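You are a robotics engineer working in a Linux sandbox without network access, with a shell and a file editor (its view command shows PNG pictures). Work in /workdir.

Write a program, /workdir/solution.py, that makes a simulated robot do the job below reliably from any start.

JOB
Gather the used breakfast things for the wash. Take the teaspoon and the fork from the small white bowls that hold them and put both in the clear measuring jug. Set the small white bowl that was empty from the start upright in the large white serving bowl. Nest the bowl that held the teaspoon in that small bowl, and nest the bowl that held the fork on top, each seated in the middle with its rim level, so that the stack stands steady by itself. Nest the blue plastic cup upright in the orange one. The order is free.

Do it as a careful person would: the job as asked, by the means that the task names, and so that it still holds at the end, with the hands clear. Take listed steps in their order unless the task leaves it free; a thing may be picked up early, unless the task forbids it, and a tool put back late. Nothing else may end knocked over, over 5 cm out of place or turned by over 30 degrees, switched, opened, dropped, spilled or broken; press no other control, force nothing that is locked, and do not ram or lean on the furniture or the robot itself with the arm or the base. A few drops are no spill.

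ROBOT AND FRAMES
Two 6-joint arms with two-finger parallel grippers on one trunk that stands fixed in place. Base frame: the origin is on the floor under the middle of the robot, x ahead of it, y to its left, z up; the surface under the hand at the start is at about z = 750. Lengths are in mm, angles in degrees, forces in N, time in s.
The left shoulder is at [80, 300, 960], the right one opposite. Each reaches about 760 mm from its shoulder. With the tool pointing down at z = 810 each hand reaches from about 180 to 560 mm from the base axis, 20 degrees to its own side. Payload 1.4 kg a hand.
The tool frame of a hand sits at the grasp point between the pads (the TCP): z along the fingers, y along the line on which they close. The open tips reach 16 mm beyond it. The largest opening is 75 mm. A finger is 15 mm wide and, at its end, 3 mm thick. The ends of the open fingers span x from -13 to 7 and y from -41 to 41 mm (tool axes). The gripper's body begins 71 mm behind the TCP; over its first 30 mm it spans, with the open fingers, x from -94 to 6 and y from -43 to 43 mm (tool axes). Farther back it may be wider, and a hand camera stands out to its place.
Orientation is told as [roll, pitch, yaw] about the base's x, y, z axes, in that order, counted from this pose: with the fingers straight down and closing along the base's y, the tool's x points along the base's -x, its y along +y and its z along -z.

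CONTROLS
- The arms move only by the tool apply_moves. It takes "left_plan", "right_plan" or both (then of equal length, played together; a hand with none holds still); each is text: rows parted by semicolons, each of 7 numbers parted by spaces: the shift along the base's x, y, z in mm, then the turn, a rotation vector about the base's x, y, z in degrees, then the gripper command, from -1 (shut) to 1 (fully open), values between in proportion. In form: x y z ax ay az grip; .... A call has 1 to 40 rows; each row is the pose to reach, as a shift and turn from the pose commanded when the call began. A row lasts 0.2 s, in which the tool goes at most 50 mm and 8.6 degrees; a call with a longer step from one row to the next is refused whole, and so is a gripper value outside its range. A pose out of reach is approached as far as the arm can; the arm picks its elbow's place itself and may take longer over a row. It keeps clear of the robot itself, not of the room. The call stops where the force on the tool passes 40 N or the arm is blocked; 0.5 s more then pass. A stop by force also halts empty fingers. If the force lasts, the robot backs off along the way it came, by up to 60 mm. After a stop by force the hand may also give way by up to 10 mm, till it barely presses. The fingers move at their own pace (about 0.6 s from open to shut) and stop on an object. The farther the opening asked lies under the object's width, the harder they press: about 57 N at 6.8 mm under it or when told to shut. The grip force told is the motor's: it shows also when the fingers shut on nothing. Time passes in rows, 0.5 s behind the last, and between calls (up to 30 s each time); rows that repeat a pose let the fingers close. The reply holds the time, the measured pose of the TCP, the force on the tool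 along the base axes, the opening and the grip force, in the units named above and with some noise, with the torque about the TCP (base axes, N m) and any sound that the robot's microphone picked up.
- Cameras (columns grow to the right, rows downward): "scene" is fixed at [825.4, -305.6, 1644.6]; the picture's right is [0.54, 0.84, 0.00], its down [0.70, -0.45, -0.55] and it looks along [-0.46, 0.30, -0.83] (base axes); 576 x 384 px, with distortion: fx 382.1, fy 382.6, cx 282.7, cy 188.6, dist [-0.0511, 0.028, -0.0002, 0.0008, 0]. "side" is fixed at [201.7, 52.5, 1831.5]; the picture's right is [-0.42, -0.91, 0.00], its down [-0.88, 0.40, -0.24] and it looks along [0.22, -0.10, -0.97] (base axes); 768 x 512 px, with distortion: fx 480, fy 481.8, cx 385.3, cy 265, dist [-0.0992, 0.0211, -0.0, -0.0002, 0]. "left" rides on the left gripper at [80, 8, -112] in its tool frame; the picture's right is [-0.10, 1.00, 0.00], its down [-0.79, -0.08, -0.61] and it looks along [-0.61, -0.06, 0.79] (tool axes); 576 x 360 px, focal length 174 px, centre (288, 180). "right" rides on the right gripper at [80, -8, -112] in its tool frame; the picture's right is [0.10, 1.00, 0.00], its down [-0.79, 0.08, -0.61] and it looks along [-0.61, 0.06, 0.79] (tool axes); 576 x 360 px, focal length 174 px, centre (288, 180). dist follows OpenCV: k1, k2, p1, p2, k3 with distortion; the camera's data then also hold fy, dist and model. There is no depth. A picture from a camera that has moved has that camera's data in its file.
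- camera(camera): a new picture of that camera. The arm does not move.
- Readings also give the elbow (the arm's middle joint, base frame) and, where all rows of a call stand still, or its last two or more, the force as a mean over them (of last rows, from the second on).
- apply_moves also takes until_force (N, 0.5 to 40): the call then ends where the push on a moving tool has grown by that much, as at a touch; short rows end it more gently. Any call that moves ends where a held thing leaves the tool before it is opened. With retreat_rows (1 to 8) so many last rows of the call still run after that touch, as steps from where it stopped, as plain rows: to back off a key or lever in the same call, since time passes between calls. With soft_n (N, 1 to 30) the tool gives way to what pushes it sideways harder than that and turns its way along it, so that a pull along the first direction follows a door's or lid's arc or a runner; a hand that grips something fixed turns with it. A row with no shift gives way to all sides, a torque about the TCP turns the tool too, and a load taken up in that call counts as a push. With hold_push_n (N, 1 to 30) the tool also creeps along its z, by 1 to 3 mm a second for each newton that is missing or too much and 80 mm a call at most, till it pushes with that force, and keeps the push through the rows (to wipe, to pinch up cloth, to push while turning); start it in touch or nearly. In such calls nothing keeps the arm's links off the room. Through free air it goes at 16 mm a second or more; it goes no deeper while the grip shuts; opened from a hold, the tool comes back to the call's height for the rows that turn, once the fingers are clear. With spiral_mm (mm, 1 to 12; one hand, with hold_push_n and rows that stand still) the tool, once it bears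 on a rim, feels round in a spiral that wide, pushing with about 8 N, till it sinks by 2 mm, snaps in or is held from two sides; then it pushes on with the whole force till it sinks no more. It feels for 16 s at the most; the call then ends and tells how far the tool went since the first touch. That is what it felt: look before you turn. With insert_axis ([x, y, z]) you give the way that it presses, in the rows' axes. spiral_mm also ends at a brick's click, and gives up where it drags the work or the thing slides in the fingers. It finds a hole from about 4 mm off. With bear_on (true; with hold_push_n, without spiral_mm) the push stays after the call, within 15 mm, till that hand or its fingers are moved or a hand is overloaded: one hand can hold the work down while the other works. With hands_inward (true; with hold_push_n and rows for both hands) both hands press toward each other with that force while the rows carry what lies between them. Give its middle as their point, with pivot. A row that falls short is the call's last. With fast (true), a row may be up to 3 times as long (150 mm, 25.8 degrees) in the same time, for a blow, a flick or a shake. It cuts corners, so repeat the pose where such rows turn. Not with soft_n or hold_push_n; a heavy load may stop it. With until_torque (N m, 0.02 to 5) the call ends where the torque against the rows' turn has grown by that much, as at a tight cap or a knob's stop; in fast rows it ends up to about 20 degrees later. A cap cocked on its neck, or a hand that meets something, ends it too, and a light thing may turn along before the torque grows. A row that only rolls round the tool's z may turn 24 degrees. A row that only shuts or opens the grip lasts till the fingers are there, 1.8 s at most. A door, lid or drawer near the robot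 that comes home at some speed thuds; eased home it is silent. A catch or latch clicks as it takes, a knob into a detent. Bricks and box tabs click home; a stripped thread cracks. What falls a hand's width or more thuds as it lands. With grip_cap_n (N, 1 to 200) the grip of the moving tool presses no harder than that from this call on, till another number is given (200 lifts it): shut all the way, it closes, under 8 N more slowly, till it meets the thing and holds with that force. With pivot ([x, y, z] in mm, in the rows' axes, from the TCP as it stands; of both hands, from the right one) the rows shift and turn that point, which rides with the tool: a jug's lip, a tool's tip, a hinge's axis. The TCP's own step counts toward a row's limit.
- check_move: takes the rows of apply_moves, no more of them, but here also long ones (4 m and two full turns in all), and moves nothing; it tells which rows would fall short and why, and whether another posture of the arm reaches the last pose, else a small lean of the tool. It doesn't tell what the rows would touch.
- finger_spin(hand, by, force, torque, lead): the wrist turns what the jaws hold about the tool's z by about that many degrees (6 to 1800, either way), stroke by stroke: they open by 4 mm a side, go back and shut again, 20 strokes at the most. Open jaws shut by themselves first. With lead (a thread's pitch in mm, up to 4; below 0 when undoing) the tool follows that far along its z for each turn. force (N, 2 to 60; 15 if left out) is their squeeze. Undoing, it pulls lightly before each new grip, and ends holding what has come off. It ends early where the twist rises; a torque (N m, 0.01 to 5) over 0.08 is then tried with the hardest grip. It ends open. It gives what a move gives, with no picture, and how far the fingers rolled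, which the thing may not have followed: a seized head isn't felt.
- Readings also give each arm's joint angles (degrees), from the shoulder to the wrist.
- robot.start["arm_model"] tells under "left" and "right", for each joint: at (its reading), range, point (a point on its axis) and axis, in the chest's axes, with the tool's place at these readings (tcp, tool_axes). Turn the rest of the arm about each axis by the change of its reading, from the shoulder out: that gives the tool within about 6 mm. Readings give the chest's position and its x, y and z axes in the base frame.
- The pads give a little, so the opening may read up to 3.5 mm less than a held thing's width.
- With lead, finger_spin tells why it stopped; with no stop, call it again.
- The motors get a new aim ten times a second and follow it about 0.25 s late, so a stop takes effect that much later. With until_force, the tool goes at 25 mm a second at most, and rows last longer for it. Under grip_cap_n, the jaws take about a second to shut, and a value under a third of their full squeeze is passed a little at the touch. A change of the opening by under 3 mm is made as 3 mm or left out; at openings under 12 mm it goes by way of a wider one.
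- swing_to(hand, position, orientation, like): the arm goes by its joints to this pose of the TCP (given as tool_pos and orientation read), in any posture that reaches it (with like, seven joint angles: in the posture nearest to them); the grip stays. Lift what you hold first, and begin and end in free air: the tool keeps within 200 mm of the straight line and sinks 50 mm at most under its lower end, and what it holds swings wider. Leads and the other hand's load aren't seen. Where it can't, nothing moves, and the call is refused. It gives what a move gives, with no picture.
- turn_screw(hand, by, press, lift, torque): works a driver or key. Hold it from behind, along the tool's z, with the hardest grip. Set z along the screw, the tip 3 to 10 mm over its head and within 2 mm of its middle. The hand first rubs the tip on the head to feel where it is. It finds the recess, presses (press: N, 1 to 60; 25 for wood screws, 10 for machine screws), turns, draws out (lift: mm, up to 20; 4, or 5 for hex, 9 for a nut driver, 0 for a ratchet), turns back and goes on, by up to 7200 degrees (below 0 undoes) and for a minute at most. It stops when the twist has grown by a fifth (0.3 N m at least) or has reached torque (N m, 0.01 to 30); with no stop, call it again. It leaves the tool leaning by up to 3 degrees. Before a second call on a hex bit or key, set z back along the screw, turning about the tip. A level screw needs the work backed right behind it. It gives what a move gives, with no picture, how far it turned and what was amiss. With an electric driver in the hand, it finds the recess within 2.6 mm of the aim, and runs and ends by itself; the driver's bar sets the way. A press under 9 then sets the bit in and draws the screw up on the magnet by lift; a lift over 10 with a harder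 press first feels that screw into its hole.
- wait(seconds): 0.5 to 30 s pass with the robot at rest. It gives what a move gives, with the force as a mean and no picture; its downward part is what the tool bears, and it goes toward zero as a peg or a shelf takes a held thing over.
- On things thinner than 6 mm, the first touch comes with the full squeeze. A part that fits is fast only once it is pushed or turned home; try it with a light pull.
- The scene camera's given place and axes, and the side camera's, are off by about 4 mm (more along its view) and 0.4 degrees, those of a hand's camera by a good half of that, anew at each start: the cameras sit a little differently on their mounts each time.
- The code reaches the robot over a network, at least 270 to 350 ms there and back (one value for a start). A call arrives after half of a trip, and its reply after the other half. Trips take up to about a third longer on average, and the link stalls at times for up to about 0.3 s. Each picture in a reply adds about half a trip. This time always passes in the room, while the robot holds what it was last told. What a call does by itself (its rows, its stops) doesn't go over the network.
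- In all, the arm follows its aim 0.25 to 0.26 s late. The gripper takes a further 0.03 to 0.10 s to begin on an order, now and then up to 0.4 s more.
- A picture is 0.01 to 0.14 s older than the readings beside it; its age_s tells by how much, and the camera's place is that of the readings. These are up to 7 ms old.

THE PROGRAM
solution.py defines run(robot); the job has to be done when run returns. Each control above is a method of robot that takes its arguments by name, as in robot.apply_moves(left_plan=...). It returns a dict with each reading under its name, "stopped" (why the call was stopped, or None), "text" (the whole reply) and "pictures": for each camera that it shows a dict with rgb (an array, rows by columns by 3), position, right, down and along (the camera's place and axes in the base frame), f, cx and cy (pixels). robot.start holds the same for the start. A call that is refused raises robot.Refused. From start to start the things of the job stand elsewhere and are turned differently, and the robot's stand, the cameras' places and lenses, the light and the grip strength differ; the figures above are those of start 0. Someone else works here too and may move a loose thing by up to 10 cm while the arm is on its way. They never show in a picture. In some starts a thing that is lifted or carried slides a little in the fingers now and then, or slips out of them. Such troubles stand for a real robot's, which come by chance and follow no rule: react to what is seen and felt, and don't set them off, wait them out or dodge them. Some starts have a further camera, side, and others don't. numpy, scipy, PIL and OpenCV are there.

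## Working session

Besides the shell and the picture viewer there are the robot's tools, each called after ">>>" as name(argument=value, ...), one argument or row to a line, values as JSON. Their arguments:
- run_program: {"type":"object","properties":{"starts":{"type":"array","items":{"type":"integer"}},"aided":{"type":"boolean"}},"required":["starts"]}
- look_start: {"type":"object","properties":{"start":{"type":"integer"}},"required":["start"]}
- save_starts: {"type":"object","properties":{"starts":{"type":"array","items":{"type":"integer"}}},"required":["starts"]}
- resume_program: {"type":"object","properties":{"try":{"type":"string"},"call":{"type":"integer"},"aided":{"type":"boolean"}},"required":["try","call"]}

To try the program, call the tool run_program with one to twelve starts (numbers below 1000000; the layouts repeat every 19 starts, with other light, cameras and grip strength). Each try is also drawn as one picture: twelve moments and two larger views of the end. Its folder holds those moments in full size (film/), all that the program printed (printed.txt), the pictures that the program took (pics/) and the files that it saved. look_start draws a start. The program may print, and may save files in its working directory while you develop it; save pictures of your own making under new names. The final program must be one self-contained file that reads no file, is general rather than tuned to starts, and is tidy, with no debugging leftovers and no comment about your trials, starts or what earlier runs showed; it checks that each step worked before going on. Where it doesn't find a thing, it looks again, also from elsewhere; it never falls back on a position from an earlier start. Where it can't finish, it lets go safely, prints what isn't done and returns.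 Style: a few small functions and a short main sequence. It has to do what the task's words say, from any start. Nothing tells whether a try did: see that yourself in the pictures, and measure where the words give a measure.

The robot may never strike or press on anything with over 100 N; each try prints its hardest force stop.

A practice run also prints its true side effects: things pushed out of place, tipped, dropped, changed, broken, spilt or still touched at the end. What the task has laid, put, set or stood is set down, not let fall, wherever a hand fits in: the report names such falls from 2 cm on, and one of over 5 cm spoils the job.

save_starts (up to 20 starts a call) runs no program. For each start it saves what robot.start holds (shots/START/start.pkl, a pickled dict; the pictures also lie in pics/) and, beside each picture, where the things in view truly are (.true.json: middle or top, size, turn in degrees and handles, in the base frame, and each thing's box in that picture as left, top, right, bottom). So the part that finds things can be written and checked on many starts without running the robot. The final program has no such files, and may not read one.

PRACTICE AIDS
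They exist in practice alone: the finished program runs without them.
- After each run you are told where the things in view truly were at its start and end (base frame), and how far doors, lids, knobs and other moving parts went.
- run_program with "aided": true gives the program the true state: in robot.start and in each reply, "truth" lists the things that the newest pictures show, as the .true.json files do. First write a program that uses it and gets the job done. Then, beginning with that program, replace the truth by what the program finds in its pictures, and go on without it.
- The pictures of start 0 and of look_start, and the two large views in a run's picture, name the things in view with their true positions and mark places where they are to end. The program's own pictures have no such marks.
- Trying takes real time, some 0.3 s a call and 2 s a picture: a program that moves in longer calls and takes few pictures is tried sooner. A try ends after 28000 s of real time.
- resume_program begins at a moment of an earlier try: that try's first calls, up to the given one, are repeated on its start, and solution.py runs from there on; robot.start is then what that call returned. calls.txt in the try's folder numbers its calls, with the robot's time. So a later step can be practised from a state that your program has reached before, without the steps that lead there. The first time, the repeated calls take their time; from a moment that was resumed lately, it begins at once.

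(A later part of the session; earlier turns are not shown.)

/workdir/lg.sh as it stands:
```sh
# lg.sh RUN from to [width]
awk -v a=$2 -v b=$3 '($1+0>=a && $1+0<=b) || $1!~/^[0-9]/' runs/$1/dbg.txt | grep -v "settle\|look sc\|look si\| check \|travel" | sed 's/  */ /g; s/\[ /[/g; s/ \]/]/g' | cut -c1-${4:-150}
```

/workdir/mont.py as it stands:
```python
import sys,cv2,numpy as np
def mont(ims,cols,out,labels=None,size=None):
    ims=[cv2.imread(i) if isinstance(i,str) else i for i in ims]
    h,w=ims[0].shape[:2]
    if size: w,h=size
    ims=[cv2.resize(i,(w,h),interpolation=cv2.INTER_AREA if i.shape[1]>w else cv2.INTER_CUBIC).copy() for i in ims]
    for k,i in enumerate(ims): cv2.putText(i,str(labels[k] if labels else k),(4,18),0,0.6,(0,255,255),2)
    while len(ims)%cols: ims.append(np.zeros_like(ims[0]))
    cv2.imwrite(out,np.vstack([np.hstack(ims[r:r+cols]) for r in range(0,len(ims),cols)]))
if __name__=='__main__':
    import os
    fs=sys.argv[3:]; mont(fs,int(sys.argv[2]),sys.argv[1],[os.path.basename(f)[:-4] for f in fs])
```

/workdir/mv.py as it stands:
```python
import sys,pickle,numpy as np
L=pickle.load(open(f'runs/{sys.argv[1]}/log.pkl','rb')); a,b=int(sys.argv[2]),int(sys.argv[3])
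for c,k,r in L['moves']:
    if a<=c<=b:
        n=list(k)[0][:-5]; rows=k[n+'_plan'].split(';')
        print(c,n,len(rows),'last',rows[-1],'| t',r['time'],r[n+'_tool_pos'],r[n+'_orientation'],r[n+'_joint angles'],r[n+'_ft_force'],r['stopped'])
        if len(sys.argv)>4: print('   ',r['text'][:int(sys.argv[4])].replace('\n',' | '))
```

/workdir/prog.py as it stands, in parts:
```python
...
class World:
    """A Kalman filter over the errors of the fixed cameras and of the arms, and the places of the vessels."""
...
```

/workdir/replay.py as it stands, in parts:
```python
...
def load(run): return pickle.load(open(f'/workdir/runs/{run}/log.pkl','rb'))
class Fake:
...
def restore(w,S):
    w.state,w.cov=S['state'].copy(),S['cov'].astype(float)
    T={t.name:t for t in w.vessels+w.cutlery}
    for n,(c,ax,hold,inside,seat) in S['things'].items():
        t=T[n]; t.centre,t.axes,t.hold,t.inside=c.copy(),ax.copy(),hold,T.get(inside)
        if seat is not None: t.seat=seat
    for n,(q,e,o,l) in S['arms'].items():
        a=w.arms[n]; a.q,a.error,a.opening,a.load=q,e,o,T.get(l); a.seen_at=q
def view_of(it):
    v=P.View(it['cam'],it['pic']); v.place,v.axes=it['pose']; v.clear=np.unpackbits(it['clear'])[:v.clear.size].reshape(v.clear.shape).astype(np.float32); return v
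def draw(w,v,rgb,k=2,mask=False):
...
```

```bash
cd /workdir; ./lg.sh 019_start1 28 130 130 | grep -v "look le"; ./lg.sh 019_start1 278 310 130; python3 mv.py 019_start1 303 307 | cut -c1-260
```

```text
28 look ri [506.1 -177.7 934.4] d [-0.8 -0.9 -0.2] o 75.0 sma2 1.00/1.00 jug 0.69/1.00 ora 0.73/0.62 sma1 0.94/0.89 blu 0.72/1.00 
28 cutlery teaspoon small bowl 2 0.49 [509.6 -126.4 811.6]
28 cutlery fork small bowl 2 0.46 [508.4 -129.9 818.3]
28 STEP teaspoon
33 look ri [280.8 -347.7 1065.1] d [-0.2 1.3 -0.5] o 75.0 sma2 0.96/1.00 sma1 0.92/0.90 ora 0.70/1.00 jug 0.57/0.83 blu 1.00/0.57 
33 grip left -88.8 6 4 -4.3 -79.5
33 grip right -64.2 9 7 -12.0 -36.5
36 look ri [442. 64.4 881.6] d [-0.2 -2.3 -0.9] o 25.6 sma1 1.00/0.90 sma0 0.82/0.12 jug 0.26/0.40 ser 0.75/0.64
36 track teaspoon 0.60 [491.3 73. 798.1] [3.7 -1.2 -5.2] 5.9
38 moving 28.9
40 look ri [456.2 63.4 842.9] d [-2.9 0.1 -0.7] o 25.6 sma1 1.00/0.85 sma0 0.57/0.10 jug 0.42/0.40 ser 0.66/0.64
40 track teaspoon 0.61 [493.5 71. 794.3] [2.2 -2. -3.8] 7.9
43 look ri [472.6 57.3 820.4] d [-1.5 -1.9 -0.2] o 25.6 sma1 1.00/0.82 jug 0.28/0.35 ser 0.65/0.65
43 track teaspoon 0.63 [490.4 76.1 802.] [-3.1 5.1 7.7] 2.2
46 T teasp[477,29,814] y-95 t0 z807 cerea[477,30,784] y-94 t0 z750
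46 look ri [487.4 70.5 819.1] d [0.3 -1.2 -0.2] o 25.6 sma1 0.99/0.66 jug 0.14/0.20 sma0 0.65/0.09 ser 0.62/0.62
46 track teaspoon 0.62 [490. 78.3 804.5] [-0.4 2.2 2.5] -3.1
48 moving 36.6
49 at [0.3 -0.2 2.5]
53 T teasp[484,52,837] y-89 t63 z789 cerea[492,28,784] y-76 t0 z750
53 look ri BAD [480.7 68.8 856.2] d [0. 0. 0.] o 1.70 sma1 0.10/0.75 jug 0.16/0.30 ser 0.63/0.64
55 seat 54 -52.4
58 T teasp[700,-62,997] y106 t101 z926
60 look ri [695.8 -72.3 1018.6] d [1. 8. -1.4] o 1.70 jug 0.42/0.10 ser 0.96/0.77
60 off [6.6 5.9 0.7]
63 T teasp[696,-71,995] y99 t99 z924
63 look ri [689.9 -79. 1017.8] d [0.5 0.1 -0.5] o 1.70 jug 0.30/0.15 ser 0.94/0.77
63 off [6.5 2.8 68.4]
66 T teasp[690,-69,928] y98 t100 z857
66 look ri [682.8 -79.9 949.1] d [0.1 0.3 0.6] o 1.70 jug 0.18/0.47 ser 0.69/1.00
66 off [5. 5.5 68.1]
69 T teasp[686,-74,860] y99 t100 z789
69 look ri [678.2 -84. 881.2] d [0.4 1.2 0.3] o 1.70 jug 0.19/0.60 ora 0.09/0.17 sma0 0.80/0.19 ser 0.64/1.00
69 off [1.9 2.2 19.3]
72 T teasp[688,-77,846] y95 t99 z775
72 look ri [679.1 -87.2 867.3] d [-0.7 0.6 0.4] o 1.70 jug 0.34/0.60 ora 0.09/0.20 sma0 0.87/0.17 ser 0.55/1.00
72 down [2. -0.5 0.3]
74 unloaded [3.2 -0.8 1.]
79 STEP fork
82 T teasp[659,-96,805] y46 t48 z748 measu[679,-99,822] y-5 t0 z750
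84 look ri [278.8 -348.5 1065.] d [-0. 2.1 -0.6] o 19.8 sma2 0.93/1.00 sma1 0.79/1.00 ora 0.63/0.65 jug 0.78/0.46 blu 0.99/1.00 sm
84 grip left -519.1 7 5 -487.6 -18.5
84 grip right 13.3 12 5 5.7 12.6
87 look ri [497.7 -133.9 899.6] d [2.4 -3.7 1.9] o 25.7 sma2 1.00/0.89 jug 0.71/1.00 ora 0.61/0.70 sma1 0.55/0.10 ser 0.95/0.33
87 track fork 0.56 [505.9 -127.3 815.7] [-2.5 2.6 -2.6] -2.7
90 look ri [497.3 -126.1 866.7] d [-0.2 -0.2 0.4] o 25.7 sma2 1.00/0.73 jug 0.62/0.92 ora 0.74/0.50 ser 0.90/0.31
90 track fork 0.57 [506.2 -131. 815.4] [0.3 -3.7 -0.3] -0.88
93 look ri [500.8 -130.1 836.1] d [-0.6 1.7 -0.1] o 25.7 sma2 1.00/0.65 jug 0.62/0.77 ora 0.83/0.40 sma1 0.17/0.10 ser 0.87/0.38
93 track fork 0.59 [505.9 -130. 818.6] [-0.4 1. 3.1] -1.91
96 look ri [506.2 -127.5 822.9] d [0.1 -0.1 -0.3] o 25.7 sma2 1.00/0.60 jug 0.58/0.73 ora 0.88/0.31 sma1 0.00/0.10 ser 0.87/0.35
96 track fork 0.55 [505.4 -129.1 815.6] [-0.5 0.8 -3.] -0.99
98 at [-1.4 -1.9 -0.7]
102 T fork[502,-178,874] y-90 t1 z861
102 look ri [505.4 -129.7 866.1] d [0.1 -1.4 -1.] o 9.1 sma2 0.97/0.82 jug 0.59/1.00 ora 0.71/0.59 ser 0.93/0.30
104 seat 38 9.2
106 moving 48.3
108 T fork[675,-90,1011] y-165 t78 z913
110 look ri [695.3 -83.1 1052.1] d [-1.2 0.8 -1.] o 9.1 ser 1.00/0.38
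110 off [0.4 -0.5 -2.]
113 T fork[678,-91,1023] y-168 t82 z924
113 look ri [693.5 -81.7 1063.3] d [0.6 -0.3 0.2] o 9.1 ser 1.00/0.30
113 off [5.2 3.1 77.7]
116 T fork[671,-92,944] y-168 t81 z846
116 look ri [688. -85.7 985.1] d [-0.3 -0.1 2.2] o 9.1 jug 0.01/0.28 ser 0.98/0.45
116 off [6.4 1.5 68.]
119 T fork[678,-90,906] y-176 t86 z808
119 look ri [689.5 -82.6 947.1] d [-0.3 -0.3 0.7] o 9.1 jug 0.09/0.38 ser 0.74/0.47
119 off [9.4 5.2 49.]
122 T teasp[640,-105,805] y50 t48 z748 measu[661,-106,822] y-1 t0 z750 fork[675,-89,890] y-179 t84 z792
122 look ri BAD [689.5 -85.1 928.6] d [0. 0. 0.] o 9.1 jug 0.08/0.38 ora 0.02/0.17 ser 0.61/0.55
122 down [9. 2.5 25.5]
124 unloaded [9.7 2.4 28.5]
129 STEP small bowl 0
 File "/workdir/prog.py", line 924, in carry_out
 take(world, thing, target)
 ~~~~^^^^^^^^^^^^^^^^^^^^^^
 File "/workdir/prog.py", line 865, in take
 arm.line(arm.pose()[0] + 40 * UP)
 ~~~~~~~~^^^^^^^^^^^^^^^^^^^^^^^^^
 File "/workdir/prog.py", line 197, in line
 self.follow(self.solve(start + share * (place - start), turn(share * spin) @ start_axes, self.error, self.q)[0], pace)
 ~~~~~~~~~~~^^^^^^^^^^^^^^^^^^^^^^^^^^^^^^^^^^^^^^^^^^^^^^^^^^^^^^^^^^^^^^^^^^^^^^^^^^^^^^^^^^^^^^^^^^^^^^^^^^^^^^^^^^^
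 File "/workdir/prog.py", line 180, in follow
 self.sweep(np.array(aims), pace)
 ~~~~~~~~~~^^^^^^^^^^^^^^^^^^^^^^
 File "/workdir/prog.py", line 187, in sweep
 self.play(aims[first:first + 32])
 ~~~~~~~~~^^^^^^^^^^^^^^^^^^^^^^^^
 File "/workdir/wrap.py", line 54, in play2
 return follow(a,*x,**k)
 File "/workdir/prog.py", line 170, in play
 raise Trouble(reply["stopped"] or "out of reach")
prog.Trouble: stopped in row 5 (right hand): the force on the tool passed its limit at 40 N (the readings are from after the stop)

During handling of the above exception, another exception occurred:

Traceback (most recent call last):
 File "/workdir/wrap.py", line 57, in run
 try: (main or P.run)(spy)
 ~~~~~~~~~~~~~~~^^^^^
 File "/workdir/prog.py", line 940, in run
 if not carry_out(world, thing, target):
 ~~~~~~~~~^^^^^^^^^^^^^^^^^^^^^^
 File "/workdir/prog.py", line 929, in carry_out
 back_off(world)
 ~~~~~~~~^^^^^^^
 File "/workdir/prog.py", line 911, in back_off
 arm.line(place + 60 * way_out(axes))
 ~~~~~~~~^^^^^^^^^^^^^^^^^^^^^^^^^^^^
 File "/workdir/prog.py", line 197, in line
 self.follow(self.solve(start + share * (place - start), turn(share * spin) @ start_axes, self.error, self.q)[0], pace)
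 ~~~~~~~~~~~^^^^^^^^^^^^^^^^^^^^^^^^^^^^^^^^^^^^^^^^^^^^^^^^^^^^^^^^^^^^^^^^^^^^^^^^^^^^^^^^^^^^^^^^^^^^^^^^^^^^^^^^^^^
 File "/workdir/prog.py", line 180, in follow
 self.sweep(np.array(aims), pace)
 ~~~~~~~~~~^^^^^^^^^^^^^^^^^^^^^^
 File "/workdir/prog.py", line 187, in sweep
 self.play(aims[first:first + 32])
 ~~~~~~~~~^^^^^^^^^^^^^^^^^^^^^^^^
 File "/workdir/wrap.py", line 54, in play2
 return follow(a,*x,**k)
 File "/workdir/prog.py", line 170, in play
 raise Trouble(reply["stopped"] or "out of reach")
prog.Trouble: stopped in row 4 (right hand): the force on the tool passed its limit at 40 N (the readings are from after the stop)

278 T cerea[709,253,841] y-42 t0 z807
278 look le [647.1 307.3 956.3] d [-0.9 -0.2 0.4] o 15.5 sma2 0.72/0.77 sma1 0.69/0.23 sma0 0.63/0.17 ser 0.86/0.49
278 end 0.91 [3.3 -0.7 24.5] [-0.3 0.3]
278 STEP blue cup
282 look le [276.8 349.4 1061.3] d [-1.5 -0.1 -2.4] o 15.5 sma2 0.76/0.56 sma1 0.28/0.37 sma0 0.70/0.46 ser 0.64/0.75 jug 0.59/0.8
283 look ri [280.6 -350.5 1064.5] d [0.1 0.2 0.] o 20.2 jug 0.93/0.70 ora 0.63/0.57 blu 0.94/1.00 sma2 0.56/0.98 sma1 0.24/0.52 sm
283 grip left -1393.4 13 20 -786.0 -576.6
283 grip right -12.8 9 24 -9.4 14.2
285 moving 32.6
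287 look ri [717. -362.4 926.9] d [-5.3 1.5 -2.4] o 36.1 ora 0.50/0.20 blu 0.68/0.65
290 look ri [721.9 -362.1 888.9] d [-0.2 -0.2 0.1] o 36.1 ora 0.24/0.25 blu 0.46/0.82
292 moving 38.6
294 look ri [720.9 -360.9 848.8] d [0.8 0.1 -0.] o 36.1 ora 0.25/0.38 blu 0.54/0.93
297 look ri [728. -360.1 857.9] d [0.7 -0.2 -0.5] o 36.1 ora 0.36/0.30 blu 0.53/0.95
299 at [-0.8 1.1 -5.4]
302 moving 32.2
303 moving 31.5
305 T plast[734,-335,851] y74 t1 z801
305 look ri BAD [723.7 -357.8 896.7] d [0. 0. 0.] o 4.4 ora 0.51/0.28
305 hold 1.03 [744.7 -330. 901.7] [-0.3 -0.1]
306 STOP stopped in row 5 (right hand): the force on the tool passed its limit at 40 N (the readings are from after the stop); the
306 TROUBLE stopped in row 5 (right hand): the force on the tool passed its limit at 40 N (the readings are from after the stop); 
307 STOP stopped in row 4 (right hand): the force on the tool passed its limit at 40 N (the readings are from after the stop); the
307 Traceback (most recent call last):
 File "/workdir/prog.py", line 924, in carry_out
 take(world, thing, target)
 ~~~~^^^^^^^^^^^^^^^^^^^^^^
 File "/workdir/prog.py", line 865, in take
 arm.line(arm.pose()[0] + 40 * UP)
 ~~~~~~~~^^^^^^^^^^^^^^^^^^^^^^^^^
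 File "/workdir/prog.py", line 197, in line
 self.follow(self.solve(start + share * (place - start), turn(share * spin) @ start_axes, self.error, self.q)[0], pace)
 ~~~~~~~~~~~^^^^^^^^^^^^^^^^^^^^^^^^^^^^^^^^^^^^^^^^^^^^^^^^^^^^^^^^^^^^^^^^^^^^^^^^^^^^^^^^^^^^^^^^^^^^^^^^^^^^^^^^^^^
 File "/workdir/prog.py", line 180, in follow
 self.sweep(np.array(aims), pace)
 ~~~~~~~~~~^^^^^^^^^^^^^^^^^^^^^^
 File "/workdir/prog.py", line 187, in sweep
 self.play(aims[first:first + 32])
 ~~~~~~~~~^^^^^^^^^^^^^^^^^^^^^^^^
 File "/workdir/wrap.py", line 54, in play2
 return follow(a,*x,**k)
 File "/workdir/prog.py", line 170, in play
 raise Trouble(reply["stopped"] or "out of reach")
prog.Trouble: stopped in row 5 (right hand): the force on the tool passed its limit at 40 N (the readings are from after the stop)

During handling of the above exception, another exception occurred:

Traceback (most recent call last):
 File "/workdir/wrap.py", line 57, in run
 try: (main or P.run)(spy)
 ~~~~~~~~~~~~~~~^^^^^
 File "/workdir/prog.py", line 940, in run
 if not carry_out(world, thing, target):
 ~~~~~~~~~^^^^^^^^^^^^^^^^^^^^^^
 File "/workdir/prog.py", line 929, in carry_out
 back_off(world)
 ~~~~~~~~^^^^^^^
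 File "/workdir/prog.py", line 911, in back_off
 arm.line(place + 60 * way_out(axes))
 ~~~~~~~~^^^^^^^^^^^^^^^^^^^^^^^^^^^^
 File "/workdir/prog.py", line 197, in line
 self.follow(self.solve(start + share * (place - start), turn(share * spin) @ start_axes, self.error, self.q)[0], pace)
 ~~~~~~~~~~~^^^^^^^^^^^^^^^^^^^^^^^^^^^^^^^^^^^^^^^^^^^^^^^^^^^^^^^^^^^^^^^^^^^^^^^^^^^^^^^^^^^^^^^^^^^^^^^^^^^^^^^^^^^
 File "/workdir/prog.py", line 180, in follow
 self.sweep(np.array(aims), pace)
 ~~~~~~~~~~^^^^^^^^^^^^^^^^^^^^^^
 File "/workdir/prog.py", line 187, in sweep
 self.play(aims[first:first + 32])
 ~~~~~~~~~^^^^^^^^^^^^^^^^^^^^^^^^
 File "/workdir/wrap.py", line 54, in play2
 return follow(a,*x,**k)
 File "/workdir/prog.py", line 170, in play
 raise Trouble(reply["stopped"] or "out of reach")
prog.Trouble: stopped in row 4 (right hand): the force on the tool passed its limit at 40 N (the readings are from after the stop)

307 cpu 40.3 MB 315
303 right 1 last 0.00 0.00 0.00 0.00 0.00 0.00 -1.00 | t 407.3 [719.7, -365.7, 914.9] [8.4, -50.5, -35.5] [-2.8, 65.1, 0.0, 31.5, 34.4, 106.8, 21.0] [-7.3, -0.2, -0.2] None
304 right 1 last 0.00 0.00 0.00 0.00 0.00 0.00 -1.00 | t 408.3 [719.7, -365.6, 914.9] [8.4, -50.5, -35.5] [-2.8, 65.1, 0.0, 31.5, 34.4, 106.8, 21.0] [-5.9, 0.7, -0.2] None
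306 right 5 last  -3.30 -1.65 57.17 -0.22 -2.74 0.19 -1.00 | t 410.8 [706.3, -365.9, 915.7] [5.0, -47.0, -32.5] [-3.0, 66.9, 0.0, 25.6, 42.7, 106.5, 20.5] [11.9, -1.2, 0.6] stopped in row 5 (right hand): the force on the tool passed its limit at 40 N (the read
307 right 6 last  -9.89 -4.70 68.01 -0.46 -3.45 0.70 -1.00 | t 412.4 [687.6, -366.0, 913.4] [2.0, -43.1, -30.5] [-3.1, 65.4, 0.0, 26.6, 47.5, 106.5, 20.5] [-14.9, 1.1, -5.0] stopped in row 4 (right hand): the force on the tool passed its limit at 40 N (the rea
```

```bash
cd /workdir; for s in 0 2 4; do echo == $s; ./lg.sh 019_start$s 120 400 110 | grep "off\|down\|unloaded\|end\|STEP\| T \|hold" | awk '{printf "%s | ", $0} /end/{print ""}' | sed 's/ y-*[0-9]* / /g; s/T cerea/c/g; s/T plast/p/g; s/hold \([0-9.]*\) \[[^]]*\]/h\1/g; s/| [0-9]* /| /g' | cut -c1-900; done
```

```text
== 0
122 T fork[513,-22,1017] t79 z918 | T fork[513,-23,1017] t79 z918 | off [-3.5 0.4 5.6] | T fork[519,-23,1006] t81 z908 | off [6.3 2.7 63.3] | T fork[516,-24,941] t81 z843 | off [6.7 4.1 63.9] | T teasp[513,-28,807] t90 z746 fork[513,-26,887] t82 z788 | off [4.5 3.8 29.7] | T teasp[513,-28,807] t93 z746 fork[517,-25,885] t80 z787 | down [10.3 4.6 21.7] | unloaded [13.6 5.1 21.4] | STEP small bowl 0 | T teasp[513,-29,807] t92 z746 fork[522,-16,858] t54 z773 | c[341,245,821] t2 z785 | h0.53 [-1.4 -1.8] | c[546,256,891] t4 z851 | h0.96 [2.9 -0.6] | off [-1.8 3.9 -2.1] | c[543,249,896] t1 z861 | h1.02 [0.6 0.3] | off [-4.7 -2. 44.9] | c[547,254,847] t1 z811 | h1.00 [1.1 -0.3] | off [-1.3 3.2 40.6] | c[547,247,806] t0 z772 | h1.06 [0.4 0.6] | off [-1.4 -2.2 18.] | c[549,250,792] t0 z757 | h1.13 [0.2 0.6] | down [-1. 2. -0.5] | unloaded [-1.6 2.3 -1.4] | c[549,251,792] t0 z758 | end 0.96 [-0.2 
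194 STEP small bowl 2 | c[327,43,817] t3 z778 | h0.69 [-1. -6.2] | c[540,261,904] t4 z863 | h0.60 [0.8 0.2] | off [0.3 0.6 7.5] | c[540,264,891] t3 z853 | h0.67 [0.4 -0.5] | off [-0.1 2.6 27.9] | c[541,258,869] t5 z828 | h0.69 [-0.2 1.3] | off [0.6 -2.5 33.9] | c[549,251,793] t2 z756 cerea[541,261,833] t3 z794 | h0.48 [-0.7 -0.1] | off [2.4 -0.2 18.8] | c[543,258,794] t4 z754 cerea[542,262,818] t4 z780 | h0.69 [-0.4 0.9] | down [1.6 1.5 -2.1] | unloaded [1.4 2.2 -2.6] | c[544,257,792] t0 z758 cerea[543,260,817] t0 z783 | end 0.97 [-5.3 8.7 24.7] [0.1 0.7] | 
244 STEP small bowl 1 | c[338,-158,803] t5 z759 | h1.08 [3.3 -4.1] | c[553,263,903] t1 z867 | h1.06 [-0.4 -1.2] | off [9.1 1.3 10.1] | c[538,259,896] t1 z860 | h1.10 [0.3 0.2] | off [-3.8 -1.2 20.5] | c[542,261,874] t0 z839 | h0.95 [0.4 -0.1] | off [-0.3 0.4 18.2] | c[543,260,855] t1 z820 | h0.94 [-0.2 0.4] | off [1. -0.3 18.1] | c[544,261,842] t1 z807 | h0.92 [-0.5 0.2] | down [1.1 -0. -0.3] | unloaded [0.1 0.6 -1.2] | c[544,261,841] t0 z807 | end 1.00 [1.7 0.6 23.9] [-0.4 0.4] | 
294 STEP blue cup | p[488,-214,846] t1 z795 | h1.09 [0.1 1.4] | p[588,-233,920] t1 z869 | p[588,-234,920] t1 z869 | h1.06 [0.9 -0.1] | off [2.1 2.3 11.5] | p[579,-237,904] t1 z853 | h0.98 [1.4 0.2] | off [-8.6 -0.5 22.4] | p[590,-235,884] t1 z833 plast[587,-235,800] t1 z750 | h1.01 [-0.5 -0.2] | off [0.7 0.5 29.2] | p[587,-237,854] t0 z803 plast[587,-235,800] t0 z750 | h0.75 [0.6 0.9] | off [-1. -0.2 17.2] | p[590,-235,845] t1 z794 plast[591,-234,800] t1 z750 | h0.70 [-0.2 2.2] | down [-1. 0.2 2.1] | unloaded [-1.6 0.2 2.3] | p[591,-234,844] t1 z794 plast[591,-234,800] t0 z750 | end 1.00 [-2.2 0.4 45.4] [0.5 -0.2] | 
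== 2
123 STEP small bowl 2 | T teasp[580,-65,806] t59 z744 measu[578,-60,822] t0 z750 fork[594,-71,836] t62 z745 | c[388,242,824] t1 z788 | h0.82 [0.1 -1.1] | c[589,254,883] t4 z842 | h0.75 [5.9 -4.8] | off [-12. 1.9 1.7] | c[599,244,888] t3 z850 | h0.76 [0.5 1.] | off [-3.4 -2.6 41.3] | c[602,250,845] t2 z807 | h0.77 [0.9 -1.1] | off [-1.2 1.1 42.] | c[604,247,804] t4 z764 | h0.89 [-1.9 1.9] | off [1.2 -0.6 15.1] | c[606,250,793] t2 z756 | h1.07 [-1.4 -0.] | down [4. -0.2 0.1] | unloaded [3.7 0.2 -0.8] | c[606,250,792] t0 z758 | end 1.00 [6.2 0.8 -24.1] [0.2 0.7] | 
171 STEP small bowl 0 | c[384,31,818] t2 z781 | h0.99 [1.2 -1.7] | c[595,252,898] t3 z860 | h0.88 [2.5 -0.8] | off [-8.4 1.1 6.3] | c[605,249,897] t1 z862 | h1.11 [-0.3 0.5] | off [-0.4 -1.8 33.9] | c[604,254,858] t1 z823 | h0.84 [0.4 -0.4] | off [-1.5 2. 27.3] | c[606,248,833] t0 z798 | h0.89 [0.2 0.7] | off [0.4 -2.5 19.5] | c[607,251,817] t0 z782 | h1.07 [-0.2 0.5] | down [0.9 -0. -1.5] | unloaded [0.3 1.4 -2.5] | c[607,250,792] t0 z758 | end 1.04 [1. -0.1 24.5] [-0. 0.6] | 
219 STEP small bowl 1 | c[368,-244,784] t0 z750 | c[365,-227,801] t6 z757 | h1.11 [3.2 -4.4] | c[605,244,890] t1 z855 | h1.02 [0.9 -1.2] | off [-1.5 -7.7 -1.8] | c[610,252,892] t1 z856 | h1.08 [-0.5 0.] | off [2.9 0.5 16.4] | c[607,254,878] t1 z843 | h0.92 [-0.5 -0.4] | off [-0.5 1. 22.6] | c[606,250,852] t1 z816 | h0.92 [-0. 0.5] | off [-0.7 -1.1 14.6] | c[608,251,841] t0 z807 | h0.87 [-0.6 0.] | down [1.3 -0.4 -0.6] | unloaded [0.8 -0.3 -1.3] | c[609,252,841] t0 z807 | end 1.03 [1.2 0.2 24.8] [0.2 0.3] | 
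281 STEP blue cup | p[590,-305,841] t0 z791 | h1.01 [1.4 0.3] | p[644,-207,918] t1 z867 | h0.94 [0.6 0.2] | off [0.5 -1.7 6.3] | p[644,-202,917] t2 z866 | h0.99 [-0.7 -0.3] | off [-0.6 2.3 32.] | p[642,-206,883] t1 z833 | h0.85 [0.7 0.2] | off [-2.3 -1.6 24.8] | p[647,-204,859] t4 z807 plast[649,-205,801] t1 z750 | h0.73 [-2.1 0.6] | off [-1. 3.5 19.9] | p[647,-205,845] t2 z794 plast[648,-205,801] t1 z750 | h0.59 [-0.2 0.2] | down [-1. -0.8 0.2] | unloaded [-0.9 -1.1 0.3] | p[649,-205,844] t0 z794 plast[649,-205,800] t0 z750 | end 1.02 [-1.8 -0.7 44.9] [1.3 0.5] | 
== 4
122 STEP small bowl 1 | T teasp[563,-27,807] t92 z746 fork[581,-27,839] t65 z746 | c[389,245,822] t2 z786 | h0.89 [-0.6 -1.6] | c[589,257,893] t4 z854 | h0.89 [3.3 -1.6] | off [-8.8 5.8 3.] | c[594,246,893] t1 z857 | h1.01 [1.1 0.7] | off [-5.1 -3.5 43.1] | c[599,251,846] t1 z810 | h0.91 [0.4 -0.6] | off [0.3 1.3 40.7] | c[601,249,809] t0 z775 | h1.05 [0.4 0.8] | off [1.8 -0.9 20.9] | c[599,249,792] t1 z757 | h1.12 [-0.4 0.7] | down [-1.4 -1.4 -1.] | unloaded [-1.9 -0.9 -2.2] | c[599,249,792] t0 z758 | end 1.01 [-0.7 -0.6 -24.3] [0. 0.8] | 
170 STEP small bowl 2 | c[382,40,816] t3 z777 | h0.97 [1.5 -3.] | c[597,248,896] t2 z858 | h0.96 [2.2 -0.3] | off [0.1 -1.1 4.5] | c[596,247,897] t1 z860 | h1.08 [0.4 1.4] | off [-2.7 -1.6 33.6] | c[600,253,861] t1 z825 | h0.88 [-0.3 -0.9] | off [0.8 2.4 30.4] | c[598,247,832] t1 z797 | h1.02 [0.2 0.9] | off [-1.2 -1.6 19.2] | c[598,249,817] t0 z782 | h1.11 [-0.2 0.3] | down [-1.3 -0.4 -0.7] | unloaded [-1.4 -0.3 -1.4] | end 1.00 [-1. -0.4 24.6] [0.1 0.7] | 
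218 STEP small bowl 0 | c[386,-160,802] t6 z758 | h1.11 [3.4 -4.4] | c[602,255,901] t2 z864 | c[603,255,901] t2 z864 | h1.05 [1.7 -1.9] | off [5.8 4.5 10.1] | c[601,248,899] t2 z863 | h1.05 [-1.2 0.1] | off [2.1 -1.8 23.1] | c[595,249,869] t1 z834 | h0.90 [0.8 0.5] | off [-1.6 0.5 13.] | c[597,253,856] t0 z822 | h0.85 [0.3 -0.7] | off [-0.7 3.2 20.8] | c[601,246,843] t2 z806 | h0.87 [-0.4 0.9] | down [3.5 -3.7 -1.3] | unloaded [2.8 -3.4 -2.8] | c[601,246,843] t1 z806 | end 0.99 [3. -3.5 24.7] [-0.7 0.9] | 
266 STEP blue cup | p[565,-255,844] t1 z793 | h1.11 [-0.4 1.1] | p[664,-181,918] t1 z868 | h1.09 [1.5 0.8] | off [-6.3 -2.2 8.8] | p[669,-180,904] t0 z854 | h1.04 [0.8 0.4] | off [-0.7 -0.3 22.6] | p[673,-180,885] t1 z834 | h0.95 [-0.1 0.3] | off [1.8 -0.9 29.5] | p[671,-177,856] t2 z805 plast[671,-177,800] t0 z750 | h0.78 [-0.4 -0.3] | off [1.6 0.1 18.6] | p[671,-178,845] t2 z794 plast[672,-177,801] t1 z749 | h0.62 [-1. 0.3] | down [2.5 0.5 1.3] | unloaded [2.4 0.8 1.4] | p[673,-177,844] t0 z794 plast[674,-177,800] t0 z750 | end 0.98 [2. 1. 44.7] [0.4 0.8] | 
```

```bash
cd /workdir; grep -n "hold\|look" runs/019_start0/dbg.txt | awk -F: '{print $2}' | awk '$1>=215 && $1<=240' | cut -c1-120; python3 - <<'E'
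import replay as R,prog as P,cv2,numpy as np
from mont import mont
L=R.load('019_start0'); ims=[];lab=[]
its=[it for it in L['items'] if 215<=it['call']<=240]
for it in its:
    if it['cam'] in('left','scene','side'):
        w=P.World(R.Fake(L,True)); R.restore(w,it['after']); ims.append(R.draw(w,R.view_of(it),it['pic']['rgb'])); lab.append(it['call'])
mont(ims[:6],2,'viz/a.png',lab,(864,540))
E
```

```text
216    look le  [345.3 109.3 852.6] d [-0.6 -0.2 -1.1] o 3.0 sma0 0.14/0.87 ser 0.49/0.47 jug 0.79/0.11 sma1 0.93/0.65 b
216 hold 0.69 [326.3  26.  845.8] [-1.  -6.2]
221    look sc  ora 0.59/1.00 jug 0.69/1.00 blu 0.86/1.00 sma1 0.91/1.00 sma0 0.60/0.68 ser 1.00/0.77
222    look si  jug 0.51/1.00 sma1 1.00/1.00 blu 0.73/1.00 sma0 0.54/0.57 ser 1.00/0.90 ora 0.81/1.00
223    look ri  [ 277.1 -350.5 1063.6] d [-0.1  0.1 -0.1] o 19.8 sma1 0.94/1.00 blu 1.00/1.00 ora 0.64/0.71 jug 0.68/1.0
224    look le  [514.6 330.7 931.6] d [ 0.4 -1.1 -0. ] o 3.0 sma0 0.80/0.65 ser 1.00/0.42 jug 0.59/0.47 ora 0.10/0.71
224 hold 0.60 [547.7 251.5 934.4] [0.8 0.2]
227    look le  [514.4 332.  920.5] d [-0.1  0.9 -0.4] o 3.0 sma0 0.84/0.59 ser 1.00/0.40 jug 0.39/0.43 ora 0.00/0.55
227 hold 0.67 [547.9 253.6 922.2] [ 0.4 -0.5]
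230    look le  [514.9 327.  895.6] d [-0.3  0.2 -0.1] o 3.0 sma0 0.79/0.51 ser 1.00/0.38 jug 0.14/0.32 ora 0.00/0.52
230 hold 0.69 [548.8 248.7 899.4] [-0.2  1.3]
233    look le  [516.6 329.5 862.1] d [ 0.6 -1.8  0.8] o 3.0 sma0 0.77/0.45 ser 0.67/0.62 jug 0.18/0.15 ora 0.00/0.28
233 hold 0.48 [548.8 250.9 863.5] [-0.7 -0.1]
236    look le  [515.9 330.8 847. ] d [ 0.1 -0.2  0.3] o 3.0 sma0 0.40/0.41 ser 0.56/0.62 jug 0.67/0.10 ora 0.00/0.15
236 hold 0.69 [549.6 253.2 848.8] [-0.4  0.9]
```

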